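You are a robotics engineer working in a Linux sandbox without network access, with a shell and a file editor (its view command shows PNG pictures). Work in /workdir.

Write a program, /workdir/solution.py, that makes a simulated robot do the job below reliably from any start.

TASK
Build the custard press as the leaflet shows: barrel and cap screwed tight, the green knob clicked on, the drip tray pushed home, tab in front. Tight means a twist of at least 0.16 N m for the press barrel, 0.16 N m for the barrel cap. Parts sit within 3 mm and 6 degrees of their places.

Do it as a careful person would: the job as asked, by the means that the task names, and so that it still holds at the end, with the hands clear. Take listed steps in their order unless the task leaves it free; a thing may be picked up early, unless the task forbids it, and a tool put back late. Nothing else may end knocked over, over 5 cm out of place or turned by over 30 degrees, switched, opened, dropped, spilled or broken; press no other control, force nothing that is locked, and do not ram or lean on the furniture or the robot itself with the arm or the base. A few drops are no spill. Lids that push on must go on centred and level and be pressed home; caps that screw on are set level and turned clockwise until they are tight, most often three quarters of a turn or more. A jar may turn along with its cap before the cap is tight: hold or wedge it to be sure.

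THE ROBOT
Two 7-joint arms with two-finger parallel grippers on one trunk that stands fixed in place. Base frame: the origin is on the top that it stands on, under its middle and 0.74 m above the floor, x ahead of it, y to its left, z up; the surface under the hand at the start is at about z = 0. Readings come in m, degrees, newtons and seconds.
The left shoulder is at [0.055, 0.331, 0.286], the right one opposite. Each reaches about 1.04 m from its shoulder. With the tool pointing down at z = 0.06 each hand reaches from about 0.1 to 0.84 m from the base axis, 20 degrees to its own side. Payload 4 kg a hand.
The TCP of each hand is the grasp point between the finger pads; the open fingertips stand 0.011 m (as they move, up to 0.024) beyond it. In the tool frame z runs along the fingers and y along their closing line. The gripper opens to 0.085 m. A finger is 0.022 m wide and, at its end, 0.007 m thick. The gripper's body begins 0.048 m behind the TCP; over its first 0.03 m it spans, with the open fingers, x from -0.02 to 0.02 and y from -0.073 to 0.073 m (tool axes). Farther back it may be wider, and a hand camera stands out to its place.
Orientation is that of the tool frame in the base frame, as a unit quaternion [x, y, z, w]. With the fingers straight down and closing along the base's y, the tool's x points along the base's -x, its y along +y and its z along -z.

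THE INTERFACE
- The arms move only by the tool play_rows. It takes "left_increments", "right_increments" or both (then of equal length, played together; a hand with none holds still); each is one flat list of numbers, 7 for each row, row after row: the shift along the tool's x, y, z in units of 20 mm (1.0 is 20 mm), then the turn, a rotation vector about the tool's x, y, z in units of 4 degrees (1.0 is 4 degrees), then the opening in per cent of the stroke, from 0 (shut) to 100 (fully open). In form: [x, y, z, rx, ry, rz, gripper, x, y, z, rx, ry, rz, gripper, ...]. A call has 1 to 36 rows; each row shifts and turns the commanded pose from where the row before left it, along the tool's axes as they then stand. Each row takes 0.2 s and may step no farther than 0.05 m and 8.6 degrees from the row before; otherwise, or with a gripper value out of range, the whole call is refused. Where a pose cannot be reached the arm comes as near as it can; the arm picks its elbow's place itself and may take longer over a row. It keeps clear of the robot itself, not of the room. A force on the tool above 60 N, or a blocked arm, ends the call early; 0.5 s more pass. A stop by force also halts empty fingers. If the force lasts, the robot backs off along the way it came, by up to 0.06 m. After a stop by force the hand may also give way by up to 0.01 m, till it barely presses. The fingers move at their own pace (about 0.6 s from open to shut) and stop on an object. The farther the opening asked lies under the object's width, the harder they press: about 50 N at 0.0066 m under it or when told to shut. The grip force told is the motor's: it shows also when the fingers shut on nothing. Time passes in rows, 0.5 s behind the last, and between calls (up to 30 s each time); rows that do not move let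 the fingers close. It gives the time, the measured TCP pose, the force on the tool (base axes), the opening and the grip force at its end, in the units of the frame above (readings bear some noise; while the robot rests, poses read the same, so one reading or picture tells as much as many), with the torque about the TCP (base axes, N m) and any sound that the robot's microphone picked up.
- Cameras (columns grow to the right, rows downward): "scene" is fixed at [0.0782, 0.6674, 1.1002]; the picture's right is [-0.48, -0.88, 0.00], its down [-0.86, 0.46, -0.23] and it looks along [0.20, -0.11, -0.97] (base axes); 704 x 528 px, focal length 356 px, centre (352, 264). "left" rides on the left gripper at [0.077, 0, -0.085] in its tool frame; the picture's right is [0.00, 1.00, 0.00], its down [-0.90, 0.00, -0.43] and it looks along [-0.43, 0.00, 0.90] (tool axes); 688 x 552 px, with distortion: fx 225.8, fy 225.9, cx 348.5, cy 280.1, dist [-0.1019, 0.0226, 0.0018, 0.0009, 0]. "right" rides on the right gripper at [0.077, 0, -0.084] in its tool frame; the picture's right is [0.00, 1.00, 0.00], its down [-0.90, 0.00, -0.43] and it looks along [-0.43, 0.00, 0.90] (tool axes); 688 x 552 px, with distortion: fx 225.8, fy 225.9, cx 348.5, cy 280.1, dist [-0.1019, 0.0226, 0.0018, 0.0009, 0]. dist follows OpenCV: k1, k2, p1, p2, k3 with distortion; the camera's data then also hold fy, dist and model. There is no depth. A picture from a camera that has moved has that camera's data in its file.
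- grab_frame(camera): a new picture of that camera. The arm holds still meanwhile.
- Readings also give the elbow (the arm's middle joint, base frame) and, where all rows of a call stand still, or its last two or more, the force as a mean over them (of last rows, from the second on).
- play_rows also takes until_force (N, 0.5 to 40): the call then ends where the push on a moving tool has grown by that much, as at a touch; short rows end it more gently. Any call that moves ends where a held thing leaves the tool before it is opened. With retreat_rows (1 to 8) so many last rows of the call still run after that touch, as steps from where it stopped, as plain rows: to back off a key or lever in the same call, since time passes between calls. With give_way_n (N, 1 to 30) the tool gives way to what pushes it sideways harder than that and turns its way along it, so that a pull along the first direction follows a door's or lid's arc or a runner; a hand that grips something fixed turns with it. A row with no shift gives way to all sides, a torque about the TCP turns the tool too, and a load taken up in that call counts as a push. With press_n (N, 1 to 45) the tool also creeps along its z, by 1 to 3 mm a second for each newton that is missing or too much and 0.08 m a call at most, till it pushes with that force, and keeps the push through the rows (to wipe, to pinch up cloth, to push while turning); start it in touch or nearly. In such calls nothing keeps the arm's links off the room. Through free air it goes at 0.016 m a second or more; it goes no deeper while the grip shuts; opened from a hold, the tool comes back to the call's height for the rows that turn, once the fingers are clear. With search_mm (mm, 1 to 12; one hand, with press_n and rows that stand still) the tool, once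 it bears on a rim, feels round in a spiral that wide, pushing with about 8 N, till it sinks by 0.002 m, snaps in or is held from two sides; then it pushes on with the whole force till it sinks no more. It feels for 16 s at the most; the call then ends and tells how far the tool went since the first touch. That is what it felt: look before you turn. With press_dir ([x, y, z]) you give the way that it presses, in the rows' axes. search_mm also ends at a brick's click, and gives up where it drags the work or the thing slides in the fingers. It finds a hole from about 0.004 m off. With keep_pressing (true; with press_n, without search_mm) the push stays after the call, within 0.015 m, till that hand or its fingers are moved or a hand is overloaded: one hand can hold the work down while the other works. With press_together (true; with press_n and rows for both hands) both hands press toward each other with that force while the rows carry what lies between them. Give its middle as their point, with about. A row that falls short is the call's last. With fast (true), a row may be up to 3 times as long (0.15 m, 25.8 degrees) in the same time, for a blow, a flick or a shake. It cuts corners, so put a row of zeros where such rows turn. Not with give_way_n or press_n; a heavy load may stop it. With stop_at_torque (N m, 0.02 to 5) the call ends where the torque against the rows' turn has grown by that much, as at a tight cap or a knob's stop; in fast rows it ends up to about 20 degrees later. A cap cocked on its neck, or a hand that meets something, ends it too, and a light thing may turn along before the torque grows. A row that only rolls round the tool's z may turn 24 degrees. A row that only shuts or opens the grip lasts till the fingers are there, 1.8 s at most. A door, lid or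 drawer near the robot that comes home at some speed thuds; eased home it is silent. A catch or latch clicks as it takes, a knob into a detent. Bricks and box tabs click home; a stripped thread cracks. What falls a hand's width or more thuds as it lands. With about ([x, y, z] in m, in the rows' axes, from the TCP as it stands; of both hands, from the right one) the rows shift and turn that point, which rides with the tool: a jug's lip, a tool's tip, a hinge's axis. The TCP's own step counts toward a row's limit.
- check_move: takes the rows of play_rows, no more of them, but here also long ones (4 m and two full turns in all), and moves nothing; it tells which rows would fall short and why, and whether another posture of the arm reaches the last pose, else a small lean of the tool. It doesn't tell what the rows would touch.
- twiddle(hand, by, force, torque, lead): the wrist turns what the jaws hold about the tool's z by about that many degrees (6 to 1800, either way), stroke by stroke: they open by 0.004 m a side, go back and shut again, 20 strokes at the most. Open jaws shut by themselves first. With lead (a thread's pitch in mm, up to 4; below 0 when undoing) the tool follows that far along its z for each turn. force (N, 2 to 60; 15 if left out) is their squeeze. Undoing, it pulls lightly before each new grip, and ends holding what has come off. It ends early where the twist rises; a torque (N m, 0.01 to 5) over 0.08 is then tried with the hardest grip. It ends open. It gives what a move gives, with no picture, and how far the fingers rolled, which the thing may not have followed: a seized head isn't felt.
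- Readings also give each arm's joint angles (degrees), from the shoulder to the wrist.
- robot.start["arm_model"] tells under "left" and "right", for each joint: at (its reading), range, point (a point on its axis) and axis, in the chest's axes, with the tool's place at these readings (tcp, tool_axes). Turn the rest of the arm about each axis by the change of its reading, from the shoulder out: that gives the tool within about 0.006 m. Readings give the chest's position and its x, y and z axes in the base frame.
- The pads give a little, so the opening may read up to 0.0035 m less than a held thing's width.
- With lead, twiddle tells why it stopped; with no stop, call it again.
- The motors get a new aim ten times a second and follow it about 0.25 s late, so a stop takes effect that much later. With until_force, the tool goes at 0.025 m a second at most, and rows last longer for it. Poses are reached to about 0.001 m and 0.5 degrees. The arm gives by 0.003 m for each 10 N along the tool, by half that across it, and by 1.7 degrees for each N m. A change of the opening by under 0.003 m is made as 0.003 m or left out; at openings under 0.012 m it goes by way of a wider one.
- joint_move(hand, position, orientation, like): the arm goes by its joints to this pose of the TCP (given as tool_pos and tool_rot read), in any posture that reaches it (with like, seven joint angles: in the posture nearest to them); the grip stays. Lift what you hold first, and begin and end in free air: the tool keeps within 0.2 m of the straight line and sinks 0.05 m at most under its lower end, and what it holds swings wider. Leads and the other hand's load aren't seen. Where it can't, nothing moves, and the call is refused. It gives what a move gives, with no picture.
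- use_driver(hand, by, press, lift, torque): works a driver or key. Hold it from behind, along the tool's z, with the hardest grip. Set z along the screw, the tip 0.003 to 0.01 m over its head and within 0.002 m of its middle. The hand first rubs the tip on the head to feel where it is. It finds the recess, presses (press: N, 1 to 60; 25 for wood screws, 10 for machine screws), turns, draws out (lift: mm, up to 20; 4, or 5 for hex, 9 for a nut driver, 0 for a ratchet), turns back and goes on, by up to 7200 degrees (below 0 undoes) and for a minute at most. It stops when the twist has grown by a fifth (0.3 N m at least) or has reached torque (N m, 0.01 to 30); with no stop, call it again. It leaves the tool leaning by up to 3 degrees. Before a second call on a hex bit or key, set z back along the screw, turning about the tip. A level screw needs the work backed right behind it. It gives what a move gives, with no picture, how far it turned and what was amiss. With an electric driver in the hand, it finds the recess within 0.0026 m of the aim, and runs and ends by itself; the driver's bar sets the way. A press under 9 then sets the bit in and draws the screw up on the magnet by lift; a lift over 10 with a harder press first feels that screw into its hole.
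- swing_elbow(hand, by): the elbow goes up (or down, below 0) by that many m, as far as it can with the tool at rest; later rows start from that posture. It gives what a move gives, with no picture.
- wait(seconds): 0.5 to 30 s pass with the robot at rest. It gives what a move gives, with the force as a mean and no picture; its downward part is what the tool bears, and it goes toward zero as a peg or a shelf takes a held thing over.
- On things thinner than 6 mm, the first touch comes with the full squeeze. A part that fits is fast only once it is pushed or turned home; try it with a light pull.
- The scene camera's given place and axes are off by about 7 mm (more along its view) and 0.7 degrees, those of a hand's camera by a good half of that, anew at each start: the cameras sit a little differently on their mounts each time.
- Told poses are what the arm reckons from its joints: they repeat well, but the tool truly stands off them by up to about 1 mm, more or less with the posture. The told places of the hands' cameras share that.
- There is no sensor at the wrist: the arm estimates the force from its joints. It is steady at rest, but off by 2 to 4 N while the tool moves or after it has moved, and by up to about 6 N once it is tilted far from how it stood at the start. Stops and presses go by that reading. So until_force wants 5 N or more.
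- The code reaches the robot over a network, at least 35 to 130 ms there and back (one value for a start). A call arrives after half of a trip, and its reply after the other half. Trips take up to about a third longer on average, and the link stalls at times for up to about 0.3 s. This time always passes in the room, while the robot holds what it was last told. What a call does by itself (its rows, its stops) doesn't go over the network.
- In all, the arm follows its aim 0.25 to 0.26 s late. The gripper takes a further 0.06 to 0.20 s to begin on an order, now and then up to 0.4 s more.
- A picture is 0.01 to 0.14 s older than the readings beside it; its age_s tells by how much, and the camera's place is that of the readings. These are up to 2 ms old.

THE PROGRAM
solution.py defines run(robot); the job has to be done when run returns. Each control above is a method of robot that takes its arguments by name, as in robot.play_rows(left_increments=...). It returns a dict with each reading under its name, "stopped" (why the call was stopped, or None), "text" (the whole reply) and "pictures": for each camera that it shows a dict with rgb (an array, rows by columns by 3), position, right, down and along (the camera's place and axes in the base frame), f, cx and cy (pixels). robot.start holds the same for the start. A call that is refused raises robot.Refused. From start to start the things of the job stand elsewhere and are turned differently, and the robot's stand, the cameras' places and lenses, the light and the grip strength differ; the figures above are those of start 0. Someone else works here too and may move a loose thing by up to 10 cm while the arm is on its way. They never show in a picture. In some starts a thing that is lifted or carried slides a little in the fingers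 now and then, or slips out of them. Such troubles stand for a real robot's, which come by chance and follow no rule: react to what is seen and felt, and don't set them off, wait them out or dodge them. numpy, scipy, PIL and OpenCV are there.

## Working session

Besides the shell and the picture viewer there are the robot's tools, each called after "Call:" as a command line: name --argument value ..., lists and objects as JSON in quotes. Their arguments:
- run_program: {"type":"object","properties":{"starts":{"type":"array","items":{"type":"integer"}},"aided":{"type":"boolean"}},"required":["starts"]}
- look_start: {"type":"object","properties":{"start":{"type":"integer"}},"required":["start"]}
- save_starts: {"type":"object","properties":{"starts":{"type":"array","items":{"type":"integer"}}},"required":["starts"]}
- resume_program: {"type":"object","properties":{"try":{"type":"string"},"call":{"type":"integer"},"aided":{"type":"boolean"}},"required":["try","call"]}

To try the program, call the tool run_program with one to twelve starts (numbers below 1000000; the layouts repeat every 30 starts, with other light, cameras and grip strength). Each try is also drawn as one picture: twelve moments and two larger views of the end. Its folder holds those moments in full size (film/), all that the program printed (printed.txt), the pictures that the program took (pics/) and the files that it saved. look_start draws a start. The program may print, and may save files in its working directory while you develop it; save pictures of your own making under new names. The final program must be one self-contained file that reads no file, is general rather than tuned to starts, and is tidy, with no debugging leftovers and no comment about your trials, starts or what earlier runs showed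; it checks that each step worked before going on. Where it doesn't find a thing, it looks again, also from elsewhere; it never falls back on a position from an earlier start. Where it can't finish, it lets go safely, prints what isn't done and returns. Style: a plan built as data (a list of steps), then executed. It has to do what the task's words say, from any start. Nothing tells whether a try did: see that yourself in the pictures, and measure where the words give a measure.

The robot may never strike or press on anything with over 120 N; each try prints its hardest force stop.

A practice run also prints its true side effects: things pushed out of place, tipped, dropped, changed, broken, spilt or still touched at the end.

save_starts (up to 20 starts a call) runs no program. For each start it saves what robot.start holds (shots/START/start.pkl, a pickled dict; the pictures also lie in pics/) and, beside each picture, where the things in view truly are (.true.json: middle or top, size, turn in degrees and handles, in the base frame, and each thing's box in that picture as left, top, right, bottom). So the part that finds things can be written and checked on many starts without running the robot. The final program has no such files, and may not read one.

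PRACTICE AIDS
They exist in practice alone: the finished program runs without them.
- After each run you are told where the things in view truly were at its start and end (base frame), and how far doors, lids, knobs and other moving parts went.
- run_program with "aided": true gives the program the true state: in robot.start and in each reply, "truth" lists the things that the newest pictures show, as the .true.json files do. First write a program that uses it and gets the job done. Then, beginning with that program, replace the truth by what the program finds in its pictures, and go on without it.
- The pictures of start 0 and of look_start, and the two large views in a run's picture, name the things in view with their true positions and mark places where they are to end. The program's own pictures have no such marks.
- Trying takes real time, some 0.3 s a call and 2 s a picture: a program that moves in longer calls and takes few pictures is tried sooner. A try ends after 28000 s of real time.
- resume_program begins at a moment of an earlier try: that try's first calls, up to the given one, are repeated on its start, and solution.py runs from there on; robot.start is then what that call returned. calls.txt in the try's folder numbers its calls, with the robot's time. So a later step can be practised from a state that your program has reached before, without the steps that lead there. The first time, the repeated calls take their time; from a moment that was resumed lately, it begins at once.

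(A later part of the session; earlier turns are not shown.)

Call:
run_program --starts '[120,123,124,129,131,134,136,139,142,146,148,149]'

```text
start 120: the program ran to its end; ended at 1303 s after 591 calls; force stops 0; side effects: none; picture: runs/039_start120/film.png
truly, at the start (base frame, m): press stand middle [0.395, 0.535, 0.037], turned -104.0 degrees; steel nozzle middle [0.161, 0.883, 0.018], turned 28.0 degrees; blue nozzle middle [0.085, 0.781, 0.018], turned 164.0 degrees; seal ring middle [0.235, 0.815, 0.046], turned 90.0 degrees; press piston middle [0.275, 0.342, 0.062], turned 84.0 degrees; portion collar middle [0.26, 0.427, 0.01], turned -109.0 degrees; drip tray middle [0.201, 0.604, 0.018], turned 114.0 degrees; press barrel middle [0.171, 0.352, 0.028], turned 68.0 degrees; barrel cap middle [0.435, 0.705, 0.009], turned 97.0 degrees; palm knob middle [0.4, 0.841, 0.016], turned 64.0 degrees; brown egg middle [0.314, -0.016, 0.036], turned 90.0 degrees; brown egg middle [0.314, -0.084, 0.036], turned 90.0 degrees; lifting knob middle [0.32, 0.08, 0.018], turned 90.0 degrees; brown egg middle [0.246, -0.016, 0.036], turned 90.0 degrees; long sleeve middle [0.255, 0.06, 0.03], turned 90.0 degrees; egg holder middle [0.28, -0.05, 0.011], turned -90.0 degrees
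truly, at the end (base frame, m): press stand middle [0.395, 0.535, 0.037], turned -105.0 degrees; blue nozzle middle [0.403, 0.472, 0.059], turned 80.0 degrees; press piston middle [0.426, 0.555, 0.15], turned 29.0 degrees; portion collar middle [0.426, 0.555, 0.18], turned -84.0 degrees; drip tray middle [0.42, 0.556, 0.03], turned -105.0 degrees; press barrel middle [0.426, 0.555, 0.114], turned 174.0 degrees; barrel cap middle [0.426, 0.555, 0.161], turned -7.0 degrees; palm knob middle [0.503, 0.566, 0.016], turned -56.0 degrees; long sleeve middle [0.255, 0.06, 0.03], turned 90.0 degrees; short sleeve middle [0.255, 0.123, 0.015], turned 90.0 degrees; lifting knob middle [0.32, 0.08, 0.018], turned 90.0 degrees; brown egg middle [0.246, -0.016, 0.036], turned 90.0 degrees; brown egg middle [0.314, -0.016, 0.036], turned 90.0 degrees; egg holder middle [0.28, -0.05, 0.011], turned -90.0 degrees; brown egg middle [0.246, -0.084, 0.036], turned 90.0 degrees; brown egg middle [0.314, -0.084, 0.036], turned 90.0 degrees
truly, parts that move: pink snack box right inner wall turns from 90 (shut) to 0 (open) degrees: 0 at the start, 0 to 0 on the way, 0 at the end; pink snack box right wall top turns from 90 (shut) to 0 (open) degrees: 0 at the start, 0 to 0 on the way, 0 at the end
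Trouble: the steel nozzle is not between the fingers.
Trouble: stopped (left hand): the held thing left the tool; the commanded pose is now the measured one.
Trouble: there is no way to take the knob.
Trouble: there is no way to take the knob.
Trouble: there is no way to take the knob.
Trouble: there is no way to take the knob.
Trouble: there is no way to take the knob.
Not done: knob clicked on.

start 123: the program ran to its end; ended at 1032 s after 532 calls; force stops 0; side effects: none; picture: runs/039_start123/film.png
truly, at the start (base frame, m): press stand middle [0.277, 0.597, 0.037], turned -90.0 degrees; steel nozzle middle [0.419, 0.866, 0.018], turned -2.0 degrees; blue nozzle middle [0.126, 0.56, 0.018], turned 11.0 degrees; seal ring middle [0.127, 0.776, 0.046], turned 97.0 degrees; press piston middle [0.451, 0.439, 0.062], turned 0.0 degrees; portion collar middle [0.394, 0.551, 0.01], turned -138.0 degrees; drip tray middle [0.241, 0.435, 0.018], turned -56.0 degrees; press barrel middle [0.308, 0.32, 0.048], turned 103.0 degrees; barrel cap middle [0.419, 0.691, 0.009], turned 74.0 degrees; palm knob middle [0.41, 0.797, 0.016], turned 99.0 degrees; nozzle holder middle [0.127, 0.776, 0.023], turned -83.0 degrees; brown egg middle [0.314, -0.016, 0.036], turned 90.0 degrees; lifting knob middle [0.32, 0.08, 0.018], turned 90.0 degrees; brown egg middle [0.314, -0.084, 0.036], turned 90.0 degrees; long sleeve middle [0.255, 0.06, 0.03], turned 90.0 degrees; brown egg middle [0.246, -0.016, 0.036], turned 90.0 degrees
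truly, at the end (base frame, m): press stand middle [0.277, 0.596, 0.037], turned -90.0 degrees; blue nozzle middle [0.301, 0.538, 0.059], turned -78.0 degrees; press piston middle [0.302, 0.624, 0.15], turned -30.0 degrees; portion collar middle [0.302, 0.624, 0.18], turned -97.0 degrees; drip tray middle [0.295, 0.624, 0.03], turned -90.0 degrees; press barrel middle [0.302, 0.623, 0.114], turned 15.0 degrees; barrel cap middle [0.302, 0.623, 0.161], turned 33.0 degrees; palm knob middle [0.302, 0.624, 0.214], turned -130.0 degrees; long sleeve middle [0.255, 0.06, 0.03], turned 90.0 degrees; short sleeve middle [0.255, 0.123, 0.015], turned 90.0 degrees; lifting knob middle [0.32, 0.08, 0.018], turned 90.0 degrees; brown egg middle [0.246, -0.016, 0.036], turned 90.0 degrees; brown egg middle [0.314, -0.016, 0.036], turned 90.0 degrees; egg holder middle [0.28, -0.05, 0.011], turned -90.0 degrees; brown egg middle [0.246, -0.084, 0.036], turned 90.0 degrees; brown egg middle [0.314, -0.084, 0.036], turned 90.0 degrees
truly, parts that move: pink snack box right inner wall turns from 90 (shut) to 0 (open) degrees: 0 at the start, 0 to 0 on the way, 0 at the end
Trouble: the piston is not in its place.
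The custard press is built.

start 124: the program ran to its end; ended at 1009 s after 531 calls; force stops 0; side effects: none; picture: runs/039_start124/film.png
truly, at the start (base frame, m): press stand middle [0.4, 0.493, 0.037], turned 88.0 degrees; steel nozzle middle [0.19, 0.511, 0.018], turned 72.0 degrees; blue nozzle middle [0.109, 0.667, 0.018], turned 178.0 degrees; seal ring middle [0.238, 0.705, 0.046], turned 91.0 degrees; press piston middle [0.409, 0.361, 0.062], turned 175.0 degrees; portion collar middle [0.473, 0.357, 0.01], turned 23.0 degrees; drip tray middle [0.189, 0.382, 0.018], turned 124.0 degrees; press barrel middle [0.318, 0.302, 0.048], turned 124.0 degrees; barrel cap middle [0.351, 0.643, 0.009], turned 128.0 degrees; palm knob middle [0.443, 0.693, 0.016], turned -29.0 degrees; lifting knob middle [0.32, -0.02, 0.018], turned 90.0 degrees; long sleeve middle [0.255, -0.04, 0.03], turned 90.0 degrees; short sleeve middle [0.255, 0.023, 0.015], turned 90.0 degrees; brown egg middle [0.314, -0.116, 0.036], turned 90.0 degrees; nozzle holder middle [0.238, 0.705, 0.023], turned -89.0 degrees; fried spring roll middle [0.145, 0.99, 0.012], turned -6.0 degrees
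truly, at the end (base frame, m): press stand middle [0.4, 0.493, 0.037], turned 88.0 degrees; blue nozzle middle [0.378, 0.552, 0.059], turned -95.0 degrees; press piston middle [0.374, 0.467, 0.15], turned 118.0 degrees; portion collar middle [0.374, 0.467, 0.18], turned 111.0 degrees; drip tray middle [0.381, 0.467, 0.03], turned 87.0 degrees; press barrel middle [0.374, 0.467, 0.114], turned -148.0 degrees; barrel cap middle [0.374, 0.467, 0.161], turned -6.0 degrees; palm knob middle [0.374, 0.467, 0.214], turned 57.0 degrees; long sleeve middle [0.255, -0.04, 0.03], turned 90.0 degrees; brown egg middle [0.246, -0.116, 0.036], turned 90.0 degrees
truly, parts that move: pink snack box right inner wall turns from 90 (shut) to 0 (open) degrees: 0 at the start, 0 to 0 on the way, 0 at the end; pink snack box right wall top turns from 90 (shut) to 0 (open) degrees: 0 at the start, 0 to 0 on the way, 0 at the end
Trouble: stopped (left hand): the held thing left the tool; the commanded pose is now the measured one.
The custard press is built.

start 129: the program ran to its end; ended at 1038 s after 563 calls; force stops 0; side effects: none; picture: runs/039_start129/film.png
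truly, at the start (base frame, m): press stand middle [0.448, 0.136, 0.037], turned 29.0 degrees; steel nozzle middle [0.297, 0.505, 0.018], turned 12.0 degrees; blue nozzle middle [0.211, 0.34, 0.018], turned 158.0 degrees; seal ring middle [0.39, 0.439, 0.046], turned 23.0 degrees; press piston middle [0.332, 0.259, 0.062], turned -4.0 degrees; portion collar middle [0.249, 0.065, 0.01], turned 35.0 degrees; drip tray middle [0.164, 0.178, 0.018], turned -139.0 degrees; press barrel middle [0.172, -0.039, 0.048], turned 51.0 degrees; barrel cap middle [0.539, 0.274, 0.009], turned 27.0 degrees; palm knob middle [0.477, 0.365, 0.016], turned 74.0 degrees; nozzle holder middle [0.39, 0.439, 0.023], turned -157.0 degrees; custard press leaflet middle [0.628, 0.018, 0.133], turned -135.0 degrees; fried spring roll middle [0.591, 0.668, 0.012], turned -51.0 degrees; small cracker sandwich middle [0.672, 0.587, 0.011], turned -130.0 degrees
truly, at the end (base frame, m): press stand middle [0.448, 0.136, 0.037], turned 27.0 degrees; blue nozzle middle [0.488, 0.185, 0.059], turned -55.0 degrees; press piston middle [0.413, 0.146, 0.15], turned -118.0 degrees; portion collar middle [0.413, 0.146, 0.18], turned 72.0 degrees; drip tray middle [0.415, 0.14, 0.03], turned 27.0 degrees; press barrel middle [0.412, 0.146, 0.114], turned 78.0 degrees; barrel cap middle [0.412, 0.146, 0.161], turned 54.0 degrees; palm knob middle [0.413, 0.146, 0.214], turned 101.0 degrees; brown egg middle [-0.072, -0.233, 0.036], turned 45.0 degrees; brown egg middle [-0.12, -0.281, 0.036], turned 45.0 degrees; brown egg middle [-0.12, -0.185, 0.036], turned 45.0 degrees; brown egg middle [-0.168, -0.233, 0.036], turned 45.0 degrees; egg holder middle [-0.12, -0.233, 0.011], turned -135.0 degrees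; long sleeve middle [-0.06, -0.138, 0.03], turned 45.0 degrees; lifting knob middle [0.0, -0.17, 0.018], turned 45.0 degrees; short sleeve middle [-0.016, -0.093, 0.015], turned 45.0 degrees
truly, parts that move: pink snack box right inner wall turns from 90 (shut) to 0 (open) degrees: 0 at the start, 0 to 0 on the way, 0 at the end; pink snack box right wall top turns from 90 (shut) to 0 (open) degrees: 0 at the start, 0 to 0 on the way, 0 at the end
Trouble: the seal ring is not as it was in the fingers.
The custard press is built.

start 131: the program ran to its end; ended at 1006 s after 527 calls; force stops 0; side effects: none; picture: runs/039_start131/film.png
truly, at the start (base frame, m): press stand middle [0.405, 0.139, 0.037], turned 8.0 degrees; steel nozzle middle [0.462, 0.56, 0.018], turned 98.0 degrees; blue nozzle middle [0.361, 0.595, 0.018], turned 57.0 degrees; seal ring middle [0.2, 0.405, 0.046], turned 102.0 degrees; press piston middle [0.321, -0.047, 0.062], turned 56.0 degrees; portion collar middle [0.332, 0.288, 0.01], turned 33.0 degrees; drip tray middle [0.134, 0.152, 0.018], turned -122.0 degrees; press barrel middle [0.193, 0.03, 0.048], turned 82.0 degrees; barrel cap middle [0.442, 0.401, 0.009], turned 121.0 degrees; palm knob middle [0.365, 0.503, 0.016], turned -90.0 degrees; nozzle holder middle [0.2, 0.405, 0.023], turned -78.0 degrees; custard press leaflet middle [0.625, 0.295, 0.133], turned -90.0 degrees; short sleeve middle [0.255, -0.177, 0.015], turned 90.0 degrees; lifting knob middle [0.32, -0.22, 0.018], turned 90.0 degrees; long sleeve middle [0.255, -0.24, 0.03], turned 90.0 degrees; brown egg middle [0.314, -0.316, 0.036], turned 90.0 degrees
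truly, at the end (base frame, m): press stand middle [0.405, 0.14, 0.037], turned 7.0 degrees; blue nozzle middle [0.46, 0.172, 0.059], turned -54.0 degrees; press piston middle [0.376, 0.161, 0.15], turned 64.0 degrees; portion collar middle [0.375, 0.16, 0.18], turned 51.0 degrees; drip tray middle [0.375, 0.155, 0.03], turned 7.0 degrees; press barrel middle [0.375, 0.161, 0.114], turned 115.0 degrees; barrel cap middle [0.375, 0.161, 0.161], turned -103.0 degrees; palm knob middle [0.376, 0.161, 0.214], turned 136.0 degrees; nozzle holder middle [0.2, 0.405, 0.023], turned -78.0 degrees; fried spring roll middle [0.145, 0.79, 0.012], turned -6.0 degrees
truly, parts that move: pink snack box right inner wall turns from 90 (shut) to 0 (open) degrees: 0 at the start, 0 to 0 on the way, 0 at the end; pink snack box right wall top turns from 90 (shut) to 0 (open) degrees: 0 at the start, 0 to 0 on the way, 0 at the end; pink snack box right lid wing turns from 90 (shut) to 0 (open) degrees: 0 at the start, 0 to 0 on the way, 0 at the end; pink snack box right back ear turns from 90 (shut) to 0 (open) degrees: 0 at the start, 0 to 0 on the way, 0 at the end
The custard press is built.

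start 134: the program ran to its end; ended at 1152 s after 620 calls; force stops 0; side effects: none; picture: runs/039_start134/film.png
truly, at the start (base frame, m): press stand middle [0.235, 0.463, 0.037], turned 175.0 degrees; steel nozzle middle [0.119, 0.789, 0.016], turned -79.0 degrees; blue nozzle middle [0.358, 0.633, 0.018], turned 94.0 degrees; seal ring middle [0.171, 0.667, 0.046], turned 101.0 degrees; press piston middle [0.162, 0.316, 0.062], turned 84.0 degrees; portion collar middle [0.356, 0.348, 0.01], turned -84.0 degrees; drip tray middle [0.257, 0.314, 0.018], turned -111.0 degrees; press barrel middle [0.103, 0.209, 0.028], turned 95.0 degrees; barrel cap middle [0.271, 0.632, 0.009], turned 89.0 degrees; palm knob middle [0.325, 0.743, 0.016], turned 86.0 degrees; lifting knob middle [0.27, -0.07, 0.018], turned 90.0 degrees; nozzle holder middle [0.171, 0.667, 0.023], turned -78.0 degrees; custard press leaflet middle [0.55, 0.362, 0.133], turned -94.0 degrees; short sleeve middle [0.205, -0.027, 0.015], turned 90.0 degrees; long sleeve middle [0.205, -0.09, 0.03], turned 90.0 degrees; brown egg middle [0.264, -0.166, 0.036], turned 90.0 degrees
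truly, at the end (base frame, m): press stand middle [0.235, 0.463, 0.037], turned 175.0 degrees; blue nozzle middle [0.175, 0.444, 0.059], turned 140.0 degrees; press piston middle [0.26, 0.436, 0.15], turned 49.0 degrees; portion collar middle [0.26, 0.436, 0.18], turned 92.0 degrees; drip tray middle [0.261, 0.443, 0.03], turned 175.0 degrees; press barrel middle [0.26, 0.436, 0.114], turned -89.0 degrees; barrel cap middle [0.26, 0.436, 0.161], turned 4.0 degrees; palm knob middle [0.26, 0.436, 0.214], turned 31.0 degrees; short sleeve middle [0.205, -0.027, 0.015], turned 90.0 degrees; lifting knob middle [0.27, -0.07, 0.018], turned 90.0 degrees; long sleeve middle [0.205, -0.09, 0.03], turned 90.0 degrees; brown egg middle [0.196, -0.234, 0.036], turned 90.0 degrees; brown egg middle [0.196, -0.166, 0.036], turned 90.0 degrees
truly, parts that move: pink snack box right inner wall turns from 90 (shut) to 0 (open) degrees: 0 at the start, 0 to 0 on the way, 0 at the end; pink snack box right wall top turns from 90 (shut) to 0 (open) degrees: 0 at the start, 0 to 0 on the way, 0 at the end; pink snack box right outer wall turns from 90 (shut) to 0 (open) degrees: -0 at the start, -0 to -0 on the way, -0 at the end; pink snack box right back ear turns from 90 (shut) to 0 (open) degrees: 0 at the start, 0 to 0 on the way, 0 at the end
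The custard press is built.

start 136: the program ran to its end; ended at 1047 s after 547 calls; force stops 0; side effects: none; picture: runs/039_start136/film.png
truly, at the start (base frame, m): press stand middle [0.326, 0.209, 0.037], turned -136.0 degrees; steel nozzle middle [0.21, 0.318, 0.018], turned 105.0 degrees; blue nozzle middle [0.586, 0.435, 0.018], turned 102.0 degrees; seal ring middle [0.418, 0.432, 0.046], turned 66.0 degrees; press piston middle [0.185, -0.018, 0.062], turned -170.0 degrees; portion collar middle [0.381, 0.111, 0.01], turned 30.0 degrees; drip tray middle [0.275, 0.028, 0.018], turned -126.0 degrees; press barrel middle [0.099, 0.08, 0.028], turned -4.0 degrees; barrel cap middle [0.551, 0.276, 0.009], turned 39.0 degrees; palm knob middle [0.523, 0.383, 0.016], turned -21.0 degrees; nozzle holder middle [0.418, 0.432, 0.023], turned -114.0 degrees; custard press leaflet middle [0.581, 0.018, 0.133], turned -129.0 degrees; fried spring roll middle [0.591, 0.668, 0.012], turned -51.0 degrees; small cracker sandwich middle [0.672, 0.587, 0.011], turned -130.0 degrees
truly, at the end (base frame, m): press stand middle [0.326, 0.209, 0.037], turned -136.0 degrees; blue nozzle middle [0.302, 0.15, 0.059], turned 155.0 degrees; press piston middle [0.364, 0.209, 0.15], turned -174.0 degrees; portion collar middle [0.363, 0.21, 0.18], turned -35.0 degrees; drip tray middle [0.359, 0.215, 0.03], turned -136.0 degrees; press barrel middle [0.363, 0.21, 0.114], turned 82.0 degrees; barrel cap middle [0.363, 0.21, 0.161], turned -67.0 degrees; palm knob middle [0.364, 0.209, 0.214], turned -117.0 degrees; brown egg middle [-0.072, -0.233, 0.036], turned 45.0 degrees; brown egg middle [-0.12, -0.281, 0.036], turned 45.0 degrees; brown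 egg middle [-0.12, -0.185, 0.036], turned 45.0 degrees; brown egg middle [-0.168, -0.233, 0.036], turned 45.0 degrees; egg holder middle [-0.12, -0.233, 0.011], turned -135.0 degrees; long sleeve middle [-0.06, -0.138, 0.03], turned 45.0 degrees; lifting knob middle [0.0, -0.17, 0.018], turned 45.0 degrees; short sleeve middle [-0.016, -0.093, 0.015], turned 45.0 degrees
truly, parts that move: pink snack box right inner wall turns from 90 (shut) to 0 (open) degrees: 0 at the start, 0 to 0 on the way, 0 at the end
Trouble: stopped in row 1 (left hand): the held thing left the tool; the commanded pose is now the measured one.
The custard press is built.

start 139: the program ran to its end; ended at 1145 s after 586 calls; force stops 0; side effects: none; picture: runs/039_start139/film.png
truly, at the start (base frame, m): press stand middle [0.325, 0.143, 0.037], turned 175.0 degrees; steel nozzle middle [0.06, 0.227, 0.018], turned -85.0 degrees; blue nozzle middle [0.269, 0.436, 0.018], turned -98.0 degrees; seal ring middle [0.168, 0.407, 0.046], turned 98.0 degrees; press piston middle [0.257, -0.184, 0.062], turned 62.0 degrees; portion collar middle [0.413, 0.007, 0.01], turned 133.0 degrees; drip tray middle [0.194, -0.024, 0.018], turned -108.0 degrees; press barrel middle [0.074, -0.125, 0.048], turned 123.0 degrees; barrel cap middle [0.371, 0.288, 0.009], turned 68.0 degrees; palm knob middle [0.379, 0.385, 0.016], turned 117.0 degrees; custard press leaflet middle [0.565, 0.177, 0.133], turned -94.0 degrees; custard pot middle [0.305, 0.64, 0.015], turned -90.0 degrees; nozzle holder middle [0.168, 0.407, 0.023], turned -82.0 degrees; small cracker sandwich middle [0.21, 0.64, 0.011], turned -85.0 degrees
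truly, at the end (base frame, m): press stand middle [0.326, 0.144, 0.037], turned 174.0 degrees; blue nozzle middle [0.264, 0.125, 0.059], turned 120.0 degrees; press piston middle [0.35, 0.116, 0.15], turned 5.0 degrees; portion collar middle [0.35, 0.116, 0.18], turned -33.0 degrees; drip tray middle [0.351, 0.123, 0.03], turned 174.0 degrees; press barrel middle [0.35, 0.116, 0.114], turned -109.0 degrees; barrel cap middle [0.35, 0.116, 0.161], turned -9.0 degrees; palm knob middle [0.35, 0.116, 0.214], turned 91.0 degrees; fried spring roll middle [0.095, 0.64, 0.012], turned -6.0 degrees; small cracker sandwich middle [0.21, 0.64, 0.011], turned -85.0 degrees; nozzle holder middle [0.169, 0.407, 0.023], turned -82.0 degrees; pink snack box right inner wall middle [0.152, 0.75, 0.001], turned to 0.0 degrees (shut 90.0, open 0.0); custard pot middle [0.305, 0.64, 0.015], turned -90.0 degrees; pink snack box right wall top middle [0.152, 0.782, 0.001], turned to 0.0 degrees (shut 90.0, open 0.0)
truly, parts that move: pink snack box right lid wing turns from 90 (shut) to 0 (open) degrees: 0 at the start, 0 to 0 on the way, 0 at the end; pink snack box right inner wall turns from 90 (shut) to 0 (open) degrees: 0 at the start, 0 to 0 on the way, 0 at the end; pink snack box right wall top turns from 90 (shut) to 0 (open) degrees: 0 at the start, 0 to 0 on the way, 0 at the end; pink snack box right outer wall turns from 90 (shut) to 0 (open) degrees: -0 at the start, -0 to -0 on the way, -0 at the end; pink snack box right front ear turns from 90 (shut) to 0 (open) degrees: -0 at the start, -0 to -0 on the way, -0 at the end
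Trouble: stopped (left hand): the held thing left the tool; the commanded pose is now the measured one.
The custard press is built.

start 142: the program ran to its end; ended at 963 s after 510 calls; force stops 0; side effects: none; picture: runs/039_start142/film.png
truly, at the start (base frame, m): press stand middle [0.311, 0.22, 0.037], turned -44.0 degrees; steel nozzle middle [0.407, 0.578, 0.018], turned 103.0 degrees; blue nozzle middle [0.429, 0.485, 0.018], turned -109.0 degrees; seal ring middle [0.478, 0.412, 0.046], turned 46.0 degrees; press piston middle [0.316, -0.078, 0.062], turned 0.0 degrees; portion collar middle [0.455, 0.132, 0.01], turned 55.0 degrees; drip tray middle [0.237, 0.045, 0.018], turned -154.0 degrees; press barrel middle [0.08, 0.059, 0.048], turned 23.0 degrees; barrel cap middle [0.505, 0.226, 0.009], turned 18.0 degrees; palm knob middle [0.62, 0.3, 0.016], turned 61.0 degrees; custard press leaflet middle [0.622, 0.084, 0.133], turned -131.0 degrees; nozzle holder middle [0.478, 0.412, 0.023], turned -134.0 degrees; fried spring roll middle [0.591, 0.668, 0.012], turned -51.0 degrees; small cracker sandwich middle [0.672, 0.587, 0.011], turned -130.0 degrees
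truly, at the end (base frame, m): press stand middle [0.311, 0.22, 0.037], turned -44.0 degrees; blue nozzle middle [0.37, 0.197, 0.059], turned -163.0 degrees; press piston middle [0.31, 0.257, 0.15], turned -42.0 degrees; portion collar middle [0.309, 0.256, 0.18], turned 11.0 degrees; drip tray middle [0.304, 0.252, 0.03], turned -44.0 degrees; press barrel middle [0.309, 0.257, 0.114], turned -39.0 degrees; barrel cap middle [0.309, 0.257, 0.161], turned -29.0 degrees; palm knob middle [0.31, 0.257, 0.214], turned 16.0 degrees; brown egg middle [-0.072, -0.233, 0.036], turned 45.0 degrees; brown egg middle [-0.12, -0.281, 0.036], turned 45.0 degrees; brown egg middle [-0.12, -0.185, 0.036], turned 45.0 degrees; brown egg middle [-0.168, -0.233, 0.036], turned 45.0 degrees; egg holder middle [-0.12, -0.233, 0.011], turned -135.0 degrees; long sleeve middle [-0.06, -0.138, 0.03], turned 45.0 degrees; lifting knob middle [0.0, -0.17, 0.018], turned 45.0 degrees; short sleeve middle [-0.016, -0.093, 0.015], turned 45.0 degrees
truly, parts that move: pink snack box right inner wall turns from 90 (shut) to 0 (open) degrees: 0 at the start, 0 to 0 on the way, 0 at the end
The custard press is built.

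start 146: the program ran to its end; ended at 983 s after 549 calls; force stops 0; side effects: none; picture: runs/039_start146/film.png
truly, at the start (base frame, m): press stand middle [0.373, 0.206, 0.037], turned -36.0 degrees; steel nozzle middle [0.213, 0.393, 0.018], turned -28.0 degrees; blue nozzle middle [0.65, 0.275, 0.018], turned -26.0 degrees; seal ring middle [0.452, 0.453, 0.046], turned 59.0 degrees; press piston middle [0.116, 0.053, 0.062], turned -69.0 degrees; portion collar middle [0.254, 0.053, 0.01], turned -23.0 degrees; drip tray middle [0.161, 0.179, 0.018], turned -157.0 degrees; press barrel middle [0.05, 0.127, 0.048], turned 29.0 degrees; barrel cap middle [0.489, 0.298, 0.009], turned 46.0 degrees; palm knob middle [0.564, 0.337, 0.016], turned -16.0 degrees; custard press leaflet middle [0.479, -0.098, 0.133], turned -133.0 degrees; nozzle holder middle [0.452, 0.453, 0.023], turned -121.0 degrees; fried spring roll middle [0.591, 0.668, 0.012], turned -51.0 degrees; small cracker sandwich middle [0.672, 0.587, 0.011], turned -130.0 degrees; pink snack box right inner wall middle [0.709, 0.705, 0.001], turned to 0.0 degrees (shut 90.0, open 0.0); custard pot middle [0.739, 0.52, 0.015], turned -135.0 degrees
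truly, at the end (base frame, m): press stand middle [0.373, 0.207, 0.037], turned -36.0 degrees; blue nozzle middle [0.435, 0.193, 0.059], turned 17.0 degrees; press piston middle [0.366, 0.243, 0.15], turned -105.0 degrees; portion collar middle [0.366, 0.242, 0.18], turned 0.0 degrees; drip tray middle [0.362, 0.238, 0.03], turned -36.0 degrees; press barrel middle [0.366, 0.243, 0.114], turned -9.0 degrees; barrel cap middle [0.366, 0.243, 0.161], turned 39.0 degrees; palm knob middle [0.366, 0.243, 0.214], turned -52.0 degrees; brown egg middle [-0.072, -0.233, 0.036], turned 45.0 degrees; brown egg middle [-0.12, -0.281, 0.036], turned 45.0 degrees; brown egg middle [-0.12, -0.185, 0.036], turned 45.0 degrees; brown egg middle [-0.168, -0.233, 0.036], turned 45.0 degrees; egg holder middle [-0.12, -0.233, 0.011], turned -135.0 degrees; long sleeve middle [-0.06, -0.138, 0.03], turned 45.0 degrees; lifting knob middle [0.0, -0.17, 0.018], turned 45.0 degrees; short sleeve middle [-0.016, -0.093, 0.015], turned 45.0 degrees
truly, parts that move: pink snack box right inner wall turns from 90 (shut) to 0 (open) degrees: 0 at the start, 0 to 0 on the way, 0 at the end
Trouble: stopped (left hand): the held thing left the tool; the commanded pose is now the measured one.
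The custard press is built.

start 148: the program ran to its end; ended at 1092 s after 627 calls; force stops 0; side effects: cp barrel on the floor; picture: runs/039_start148/film.png
truly, at the start (base frame, m): press stand middle [0.279, 0.578, 0.037], turned 91.0 degrees; steel nozzle middle [0.186, 0.933, 0.016], turned -163.0 degrees; blue nozzle middle [0.12, 0.655, 0.018], turned 62.0 degrees; seal ring middle [0.232, 0.802, 0.046], turned 91.0 degrees; press piston middle [0.32, 0.285, 0.062], turned 17.0 degrees; portion collar middle [0.496, 0.415, 0.01], turned -116.0 degrees; drip tray middle [0.269, 0.421, 0.018], turned -87.0 degrees; press barrel middle [0.171, 0.337, 0.048], turned 87.0 degrees; barrel cap middle [0.341, 0.746, 0.009], turned -118.0 degrees; palm knob middle [0.325, 0.868, 0.016], turned 68.0 degrees; lifting knob middle [0.32, 0.08, 0.018], turned 90.0 degrees; brown egg middle [0.314, -0.016, 0.036], turned 90.0 degrees; long sleeve middle [0.255, 0.06, 0.03], turned 90.0 degrees; brown egg middle [0.246, -0.016, 0.036], turned 90.0 degrees; brown egg middle [0.314, -0.084, 0.036], turned 90.0 degrees; short sleeve middle [0.255, 0.123, 0.015], turned 90.0 degrees
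truly, at the end (base frame, m): press stand middle [0.278, 0.578, 0.037], turned 91.0 degrees; steel nozzle middle [0.254, 0.55, 0.067], turned -160.0 degrees; blue nozzle middle [0.254, 0.637, 0.059], turned 16.0 degrees; seal ring middle [0.255, 0.55, 0.085], turned 54.0 degrees; press piston middle [0.32, 0.285, 0.062], turned 17.0 degrees; portion collar middle [0.496, 0.415, 0.01], turned -116.0 degrees; drip tray middle [0.261, 0.55, 0.03], turned 91.0 degrees; barrel cap middle [0.341, 0.746, 0.009], turned -118.0 degrees; palm knob middle [0.325, 0.868, 0.016], turned 68.0 degrees; long sleeve middle [0.255, 0.06, 0.03], turned 90.0 degrees; short sleeve middle [0.255, 0.123, 0.015], turned 90.0 degrees; lifting knob middle [0.32, 0.08, 0.018], turned 90.0 degrees; brown egg middle [0.246, -0.016, 0.036], turned 90.0 degrees; brown egg middle [0.314, -0.016, 0.036], turned 90.0 degrees; egg holder middle [0.28, -0.05, 0.011], turned -90.0 degrees; brown egg middle [0.246, -0.084, 0.036], turned 90.0 degrees
truly, parts that move: pink snack box right inner wall turns from 90 (shut) to 0 (open) degrees: 0 at the start, 0 to 0 on the way, 0 at the end; pink snack box right lid wing turns from 90 (shut) to 0 (open) degrees: 0 at the start, 0 to 0 on the way, 0 at the end; pink snack box right wall top turns from 90 (shut) to 0 (open) degrees: 0 at the start, 0 to 0 on the way, 0 at the end; pink snack box right outer wall turns from 90 (shut) to 0 (open) degrees: -0 at the start, -0 to -0 on the way, -0 at the end
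Trouble: stopped (left hand): the held thing left the tool; the commanded pose is now the measured one.
Trouble: the barrel is no longer where it was.
Trouble: the part slipped out of the fingers.
Trouble: the barrel is no longer where it was.
Trouble: the barrel is no longer where it was.
Trouble: the arm fell short.
Trouble: the barrel is no longer where it was.
Not done: barrel screwed tight; piston in the barrel; cap screwed tight; collar on the rod; knob clicked on.

start 149: the program ran to its end; ended at 1143 s after 576 calls; force stops 0; side effects: none; picture: runs/039_start149/film.png
truly, at the start (base frame, m): press stand middle [0.275, 0.288, 0.037], turned 50.0 degrees; steel nozzle middle [0.631, 0.326, 0.018], turned -34.0 degrees; blue nozzle middle [0.459, 0.159, 0.018], turned -169.0 degrees; seal ring middle [0.49, 0.441, 0.046], turned 46.0 degrees; press piston middle [0.28, -0.066, 0.062], turned -166.0 degrees; portion collar middle [0.351, 0.18, 0.01], turned -72.0 degrees; drip tray middle [0.205, 0.125, 0.018], turned -141.0 degrees; press barrel middle [0.086, 0.065, 0.048], turned 58.0 degrees; barrel cap middle [0.502, 0.312, 0.009], turned 59.0 degrees; palm knob middle [0.568, 0.259, 0.016], turned -63.0 degrees; nozzle holder middle [0.49, 0.441, 0.023], turned -134.0 degrees; custard press leaflet middle [0.626, 0.081, 0.133], turned -139.0 degrees; fried spring roll middle [0.591, 0.668, 0.012], turned -51.0 degrees; small cracker sandwich middle [0.672, 0.587, 0.011], turned -130.0 degrees; custard pot middle [0.739, 0.52, 0.015], turned -135.0 degrees
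truly, at the end (base frame, m): press stand middle [0.274, 0.287, 0.037], turned 50.0 degrees; blue nozzle middle [0.294, 0.348, 0.059], turned -149.0 degrees; press piston middle [0.238, 0.282, 0.15], turned -58.0 degrees; portion collar middle [0.238, 0.283, 0.18], turned 105.0 degrees; drip tray middle [0.243, 0.278, 0.03], turned 50.0 degrees; press barrel middle [0.238, 0.283, 0.114], turned 142.0 degrees; barrel cap middle [0.238, 0.283, 0.161], turned -12.0 degrees; palm knob middle [0.238, 0.282, 0.214], turned 47.0 degrees; brown egg middle [-0.072, -0.233, 0.036], turned 45.0 degrees; brown egg middle [-0.12, -0.281, 0.036], turned 45.0 degrees; brown egg middle [-0.12, -0.185, 0.036], turned 45.0 degrees; brown egg middle [-0.168, -0.233, 0.036], turned 45.0 degrees; egg holder middle [-0.12, -0.233, 0.011], turned -135.0 degrees; long sleeve middle [-0.06, -0.138, 0.03], turned 45.0 degrees; lifting knob middle [0.0, -0.17, 0.018], turned 45.0 degrees; short sleeve middle [-0.016, -0.093, 0.015], turned 45.0 degrees
Trouble: the drip tray is not in its place.
Trouble: there is no way to take the drip tray.
The custard press is built.
```

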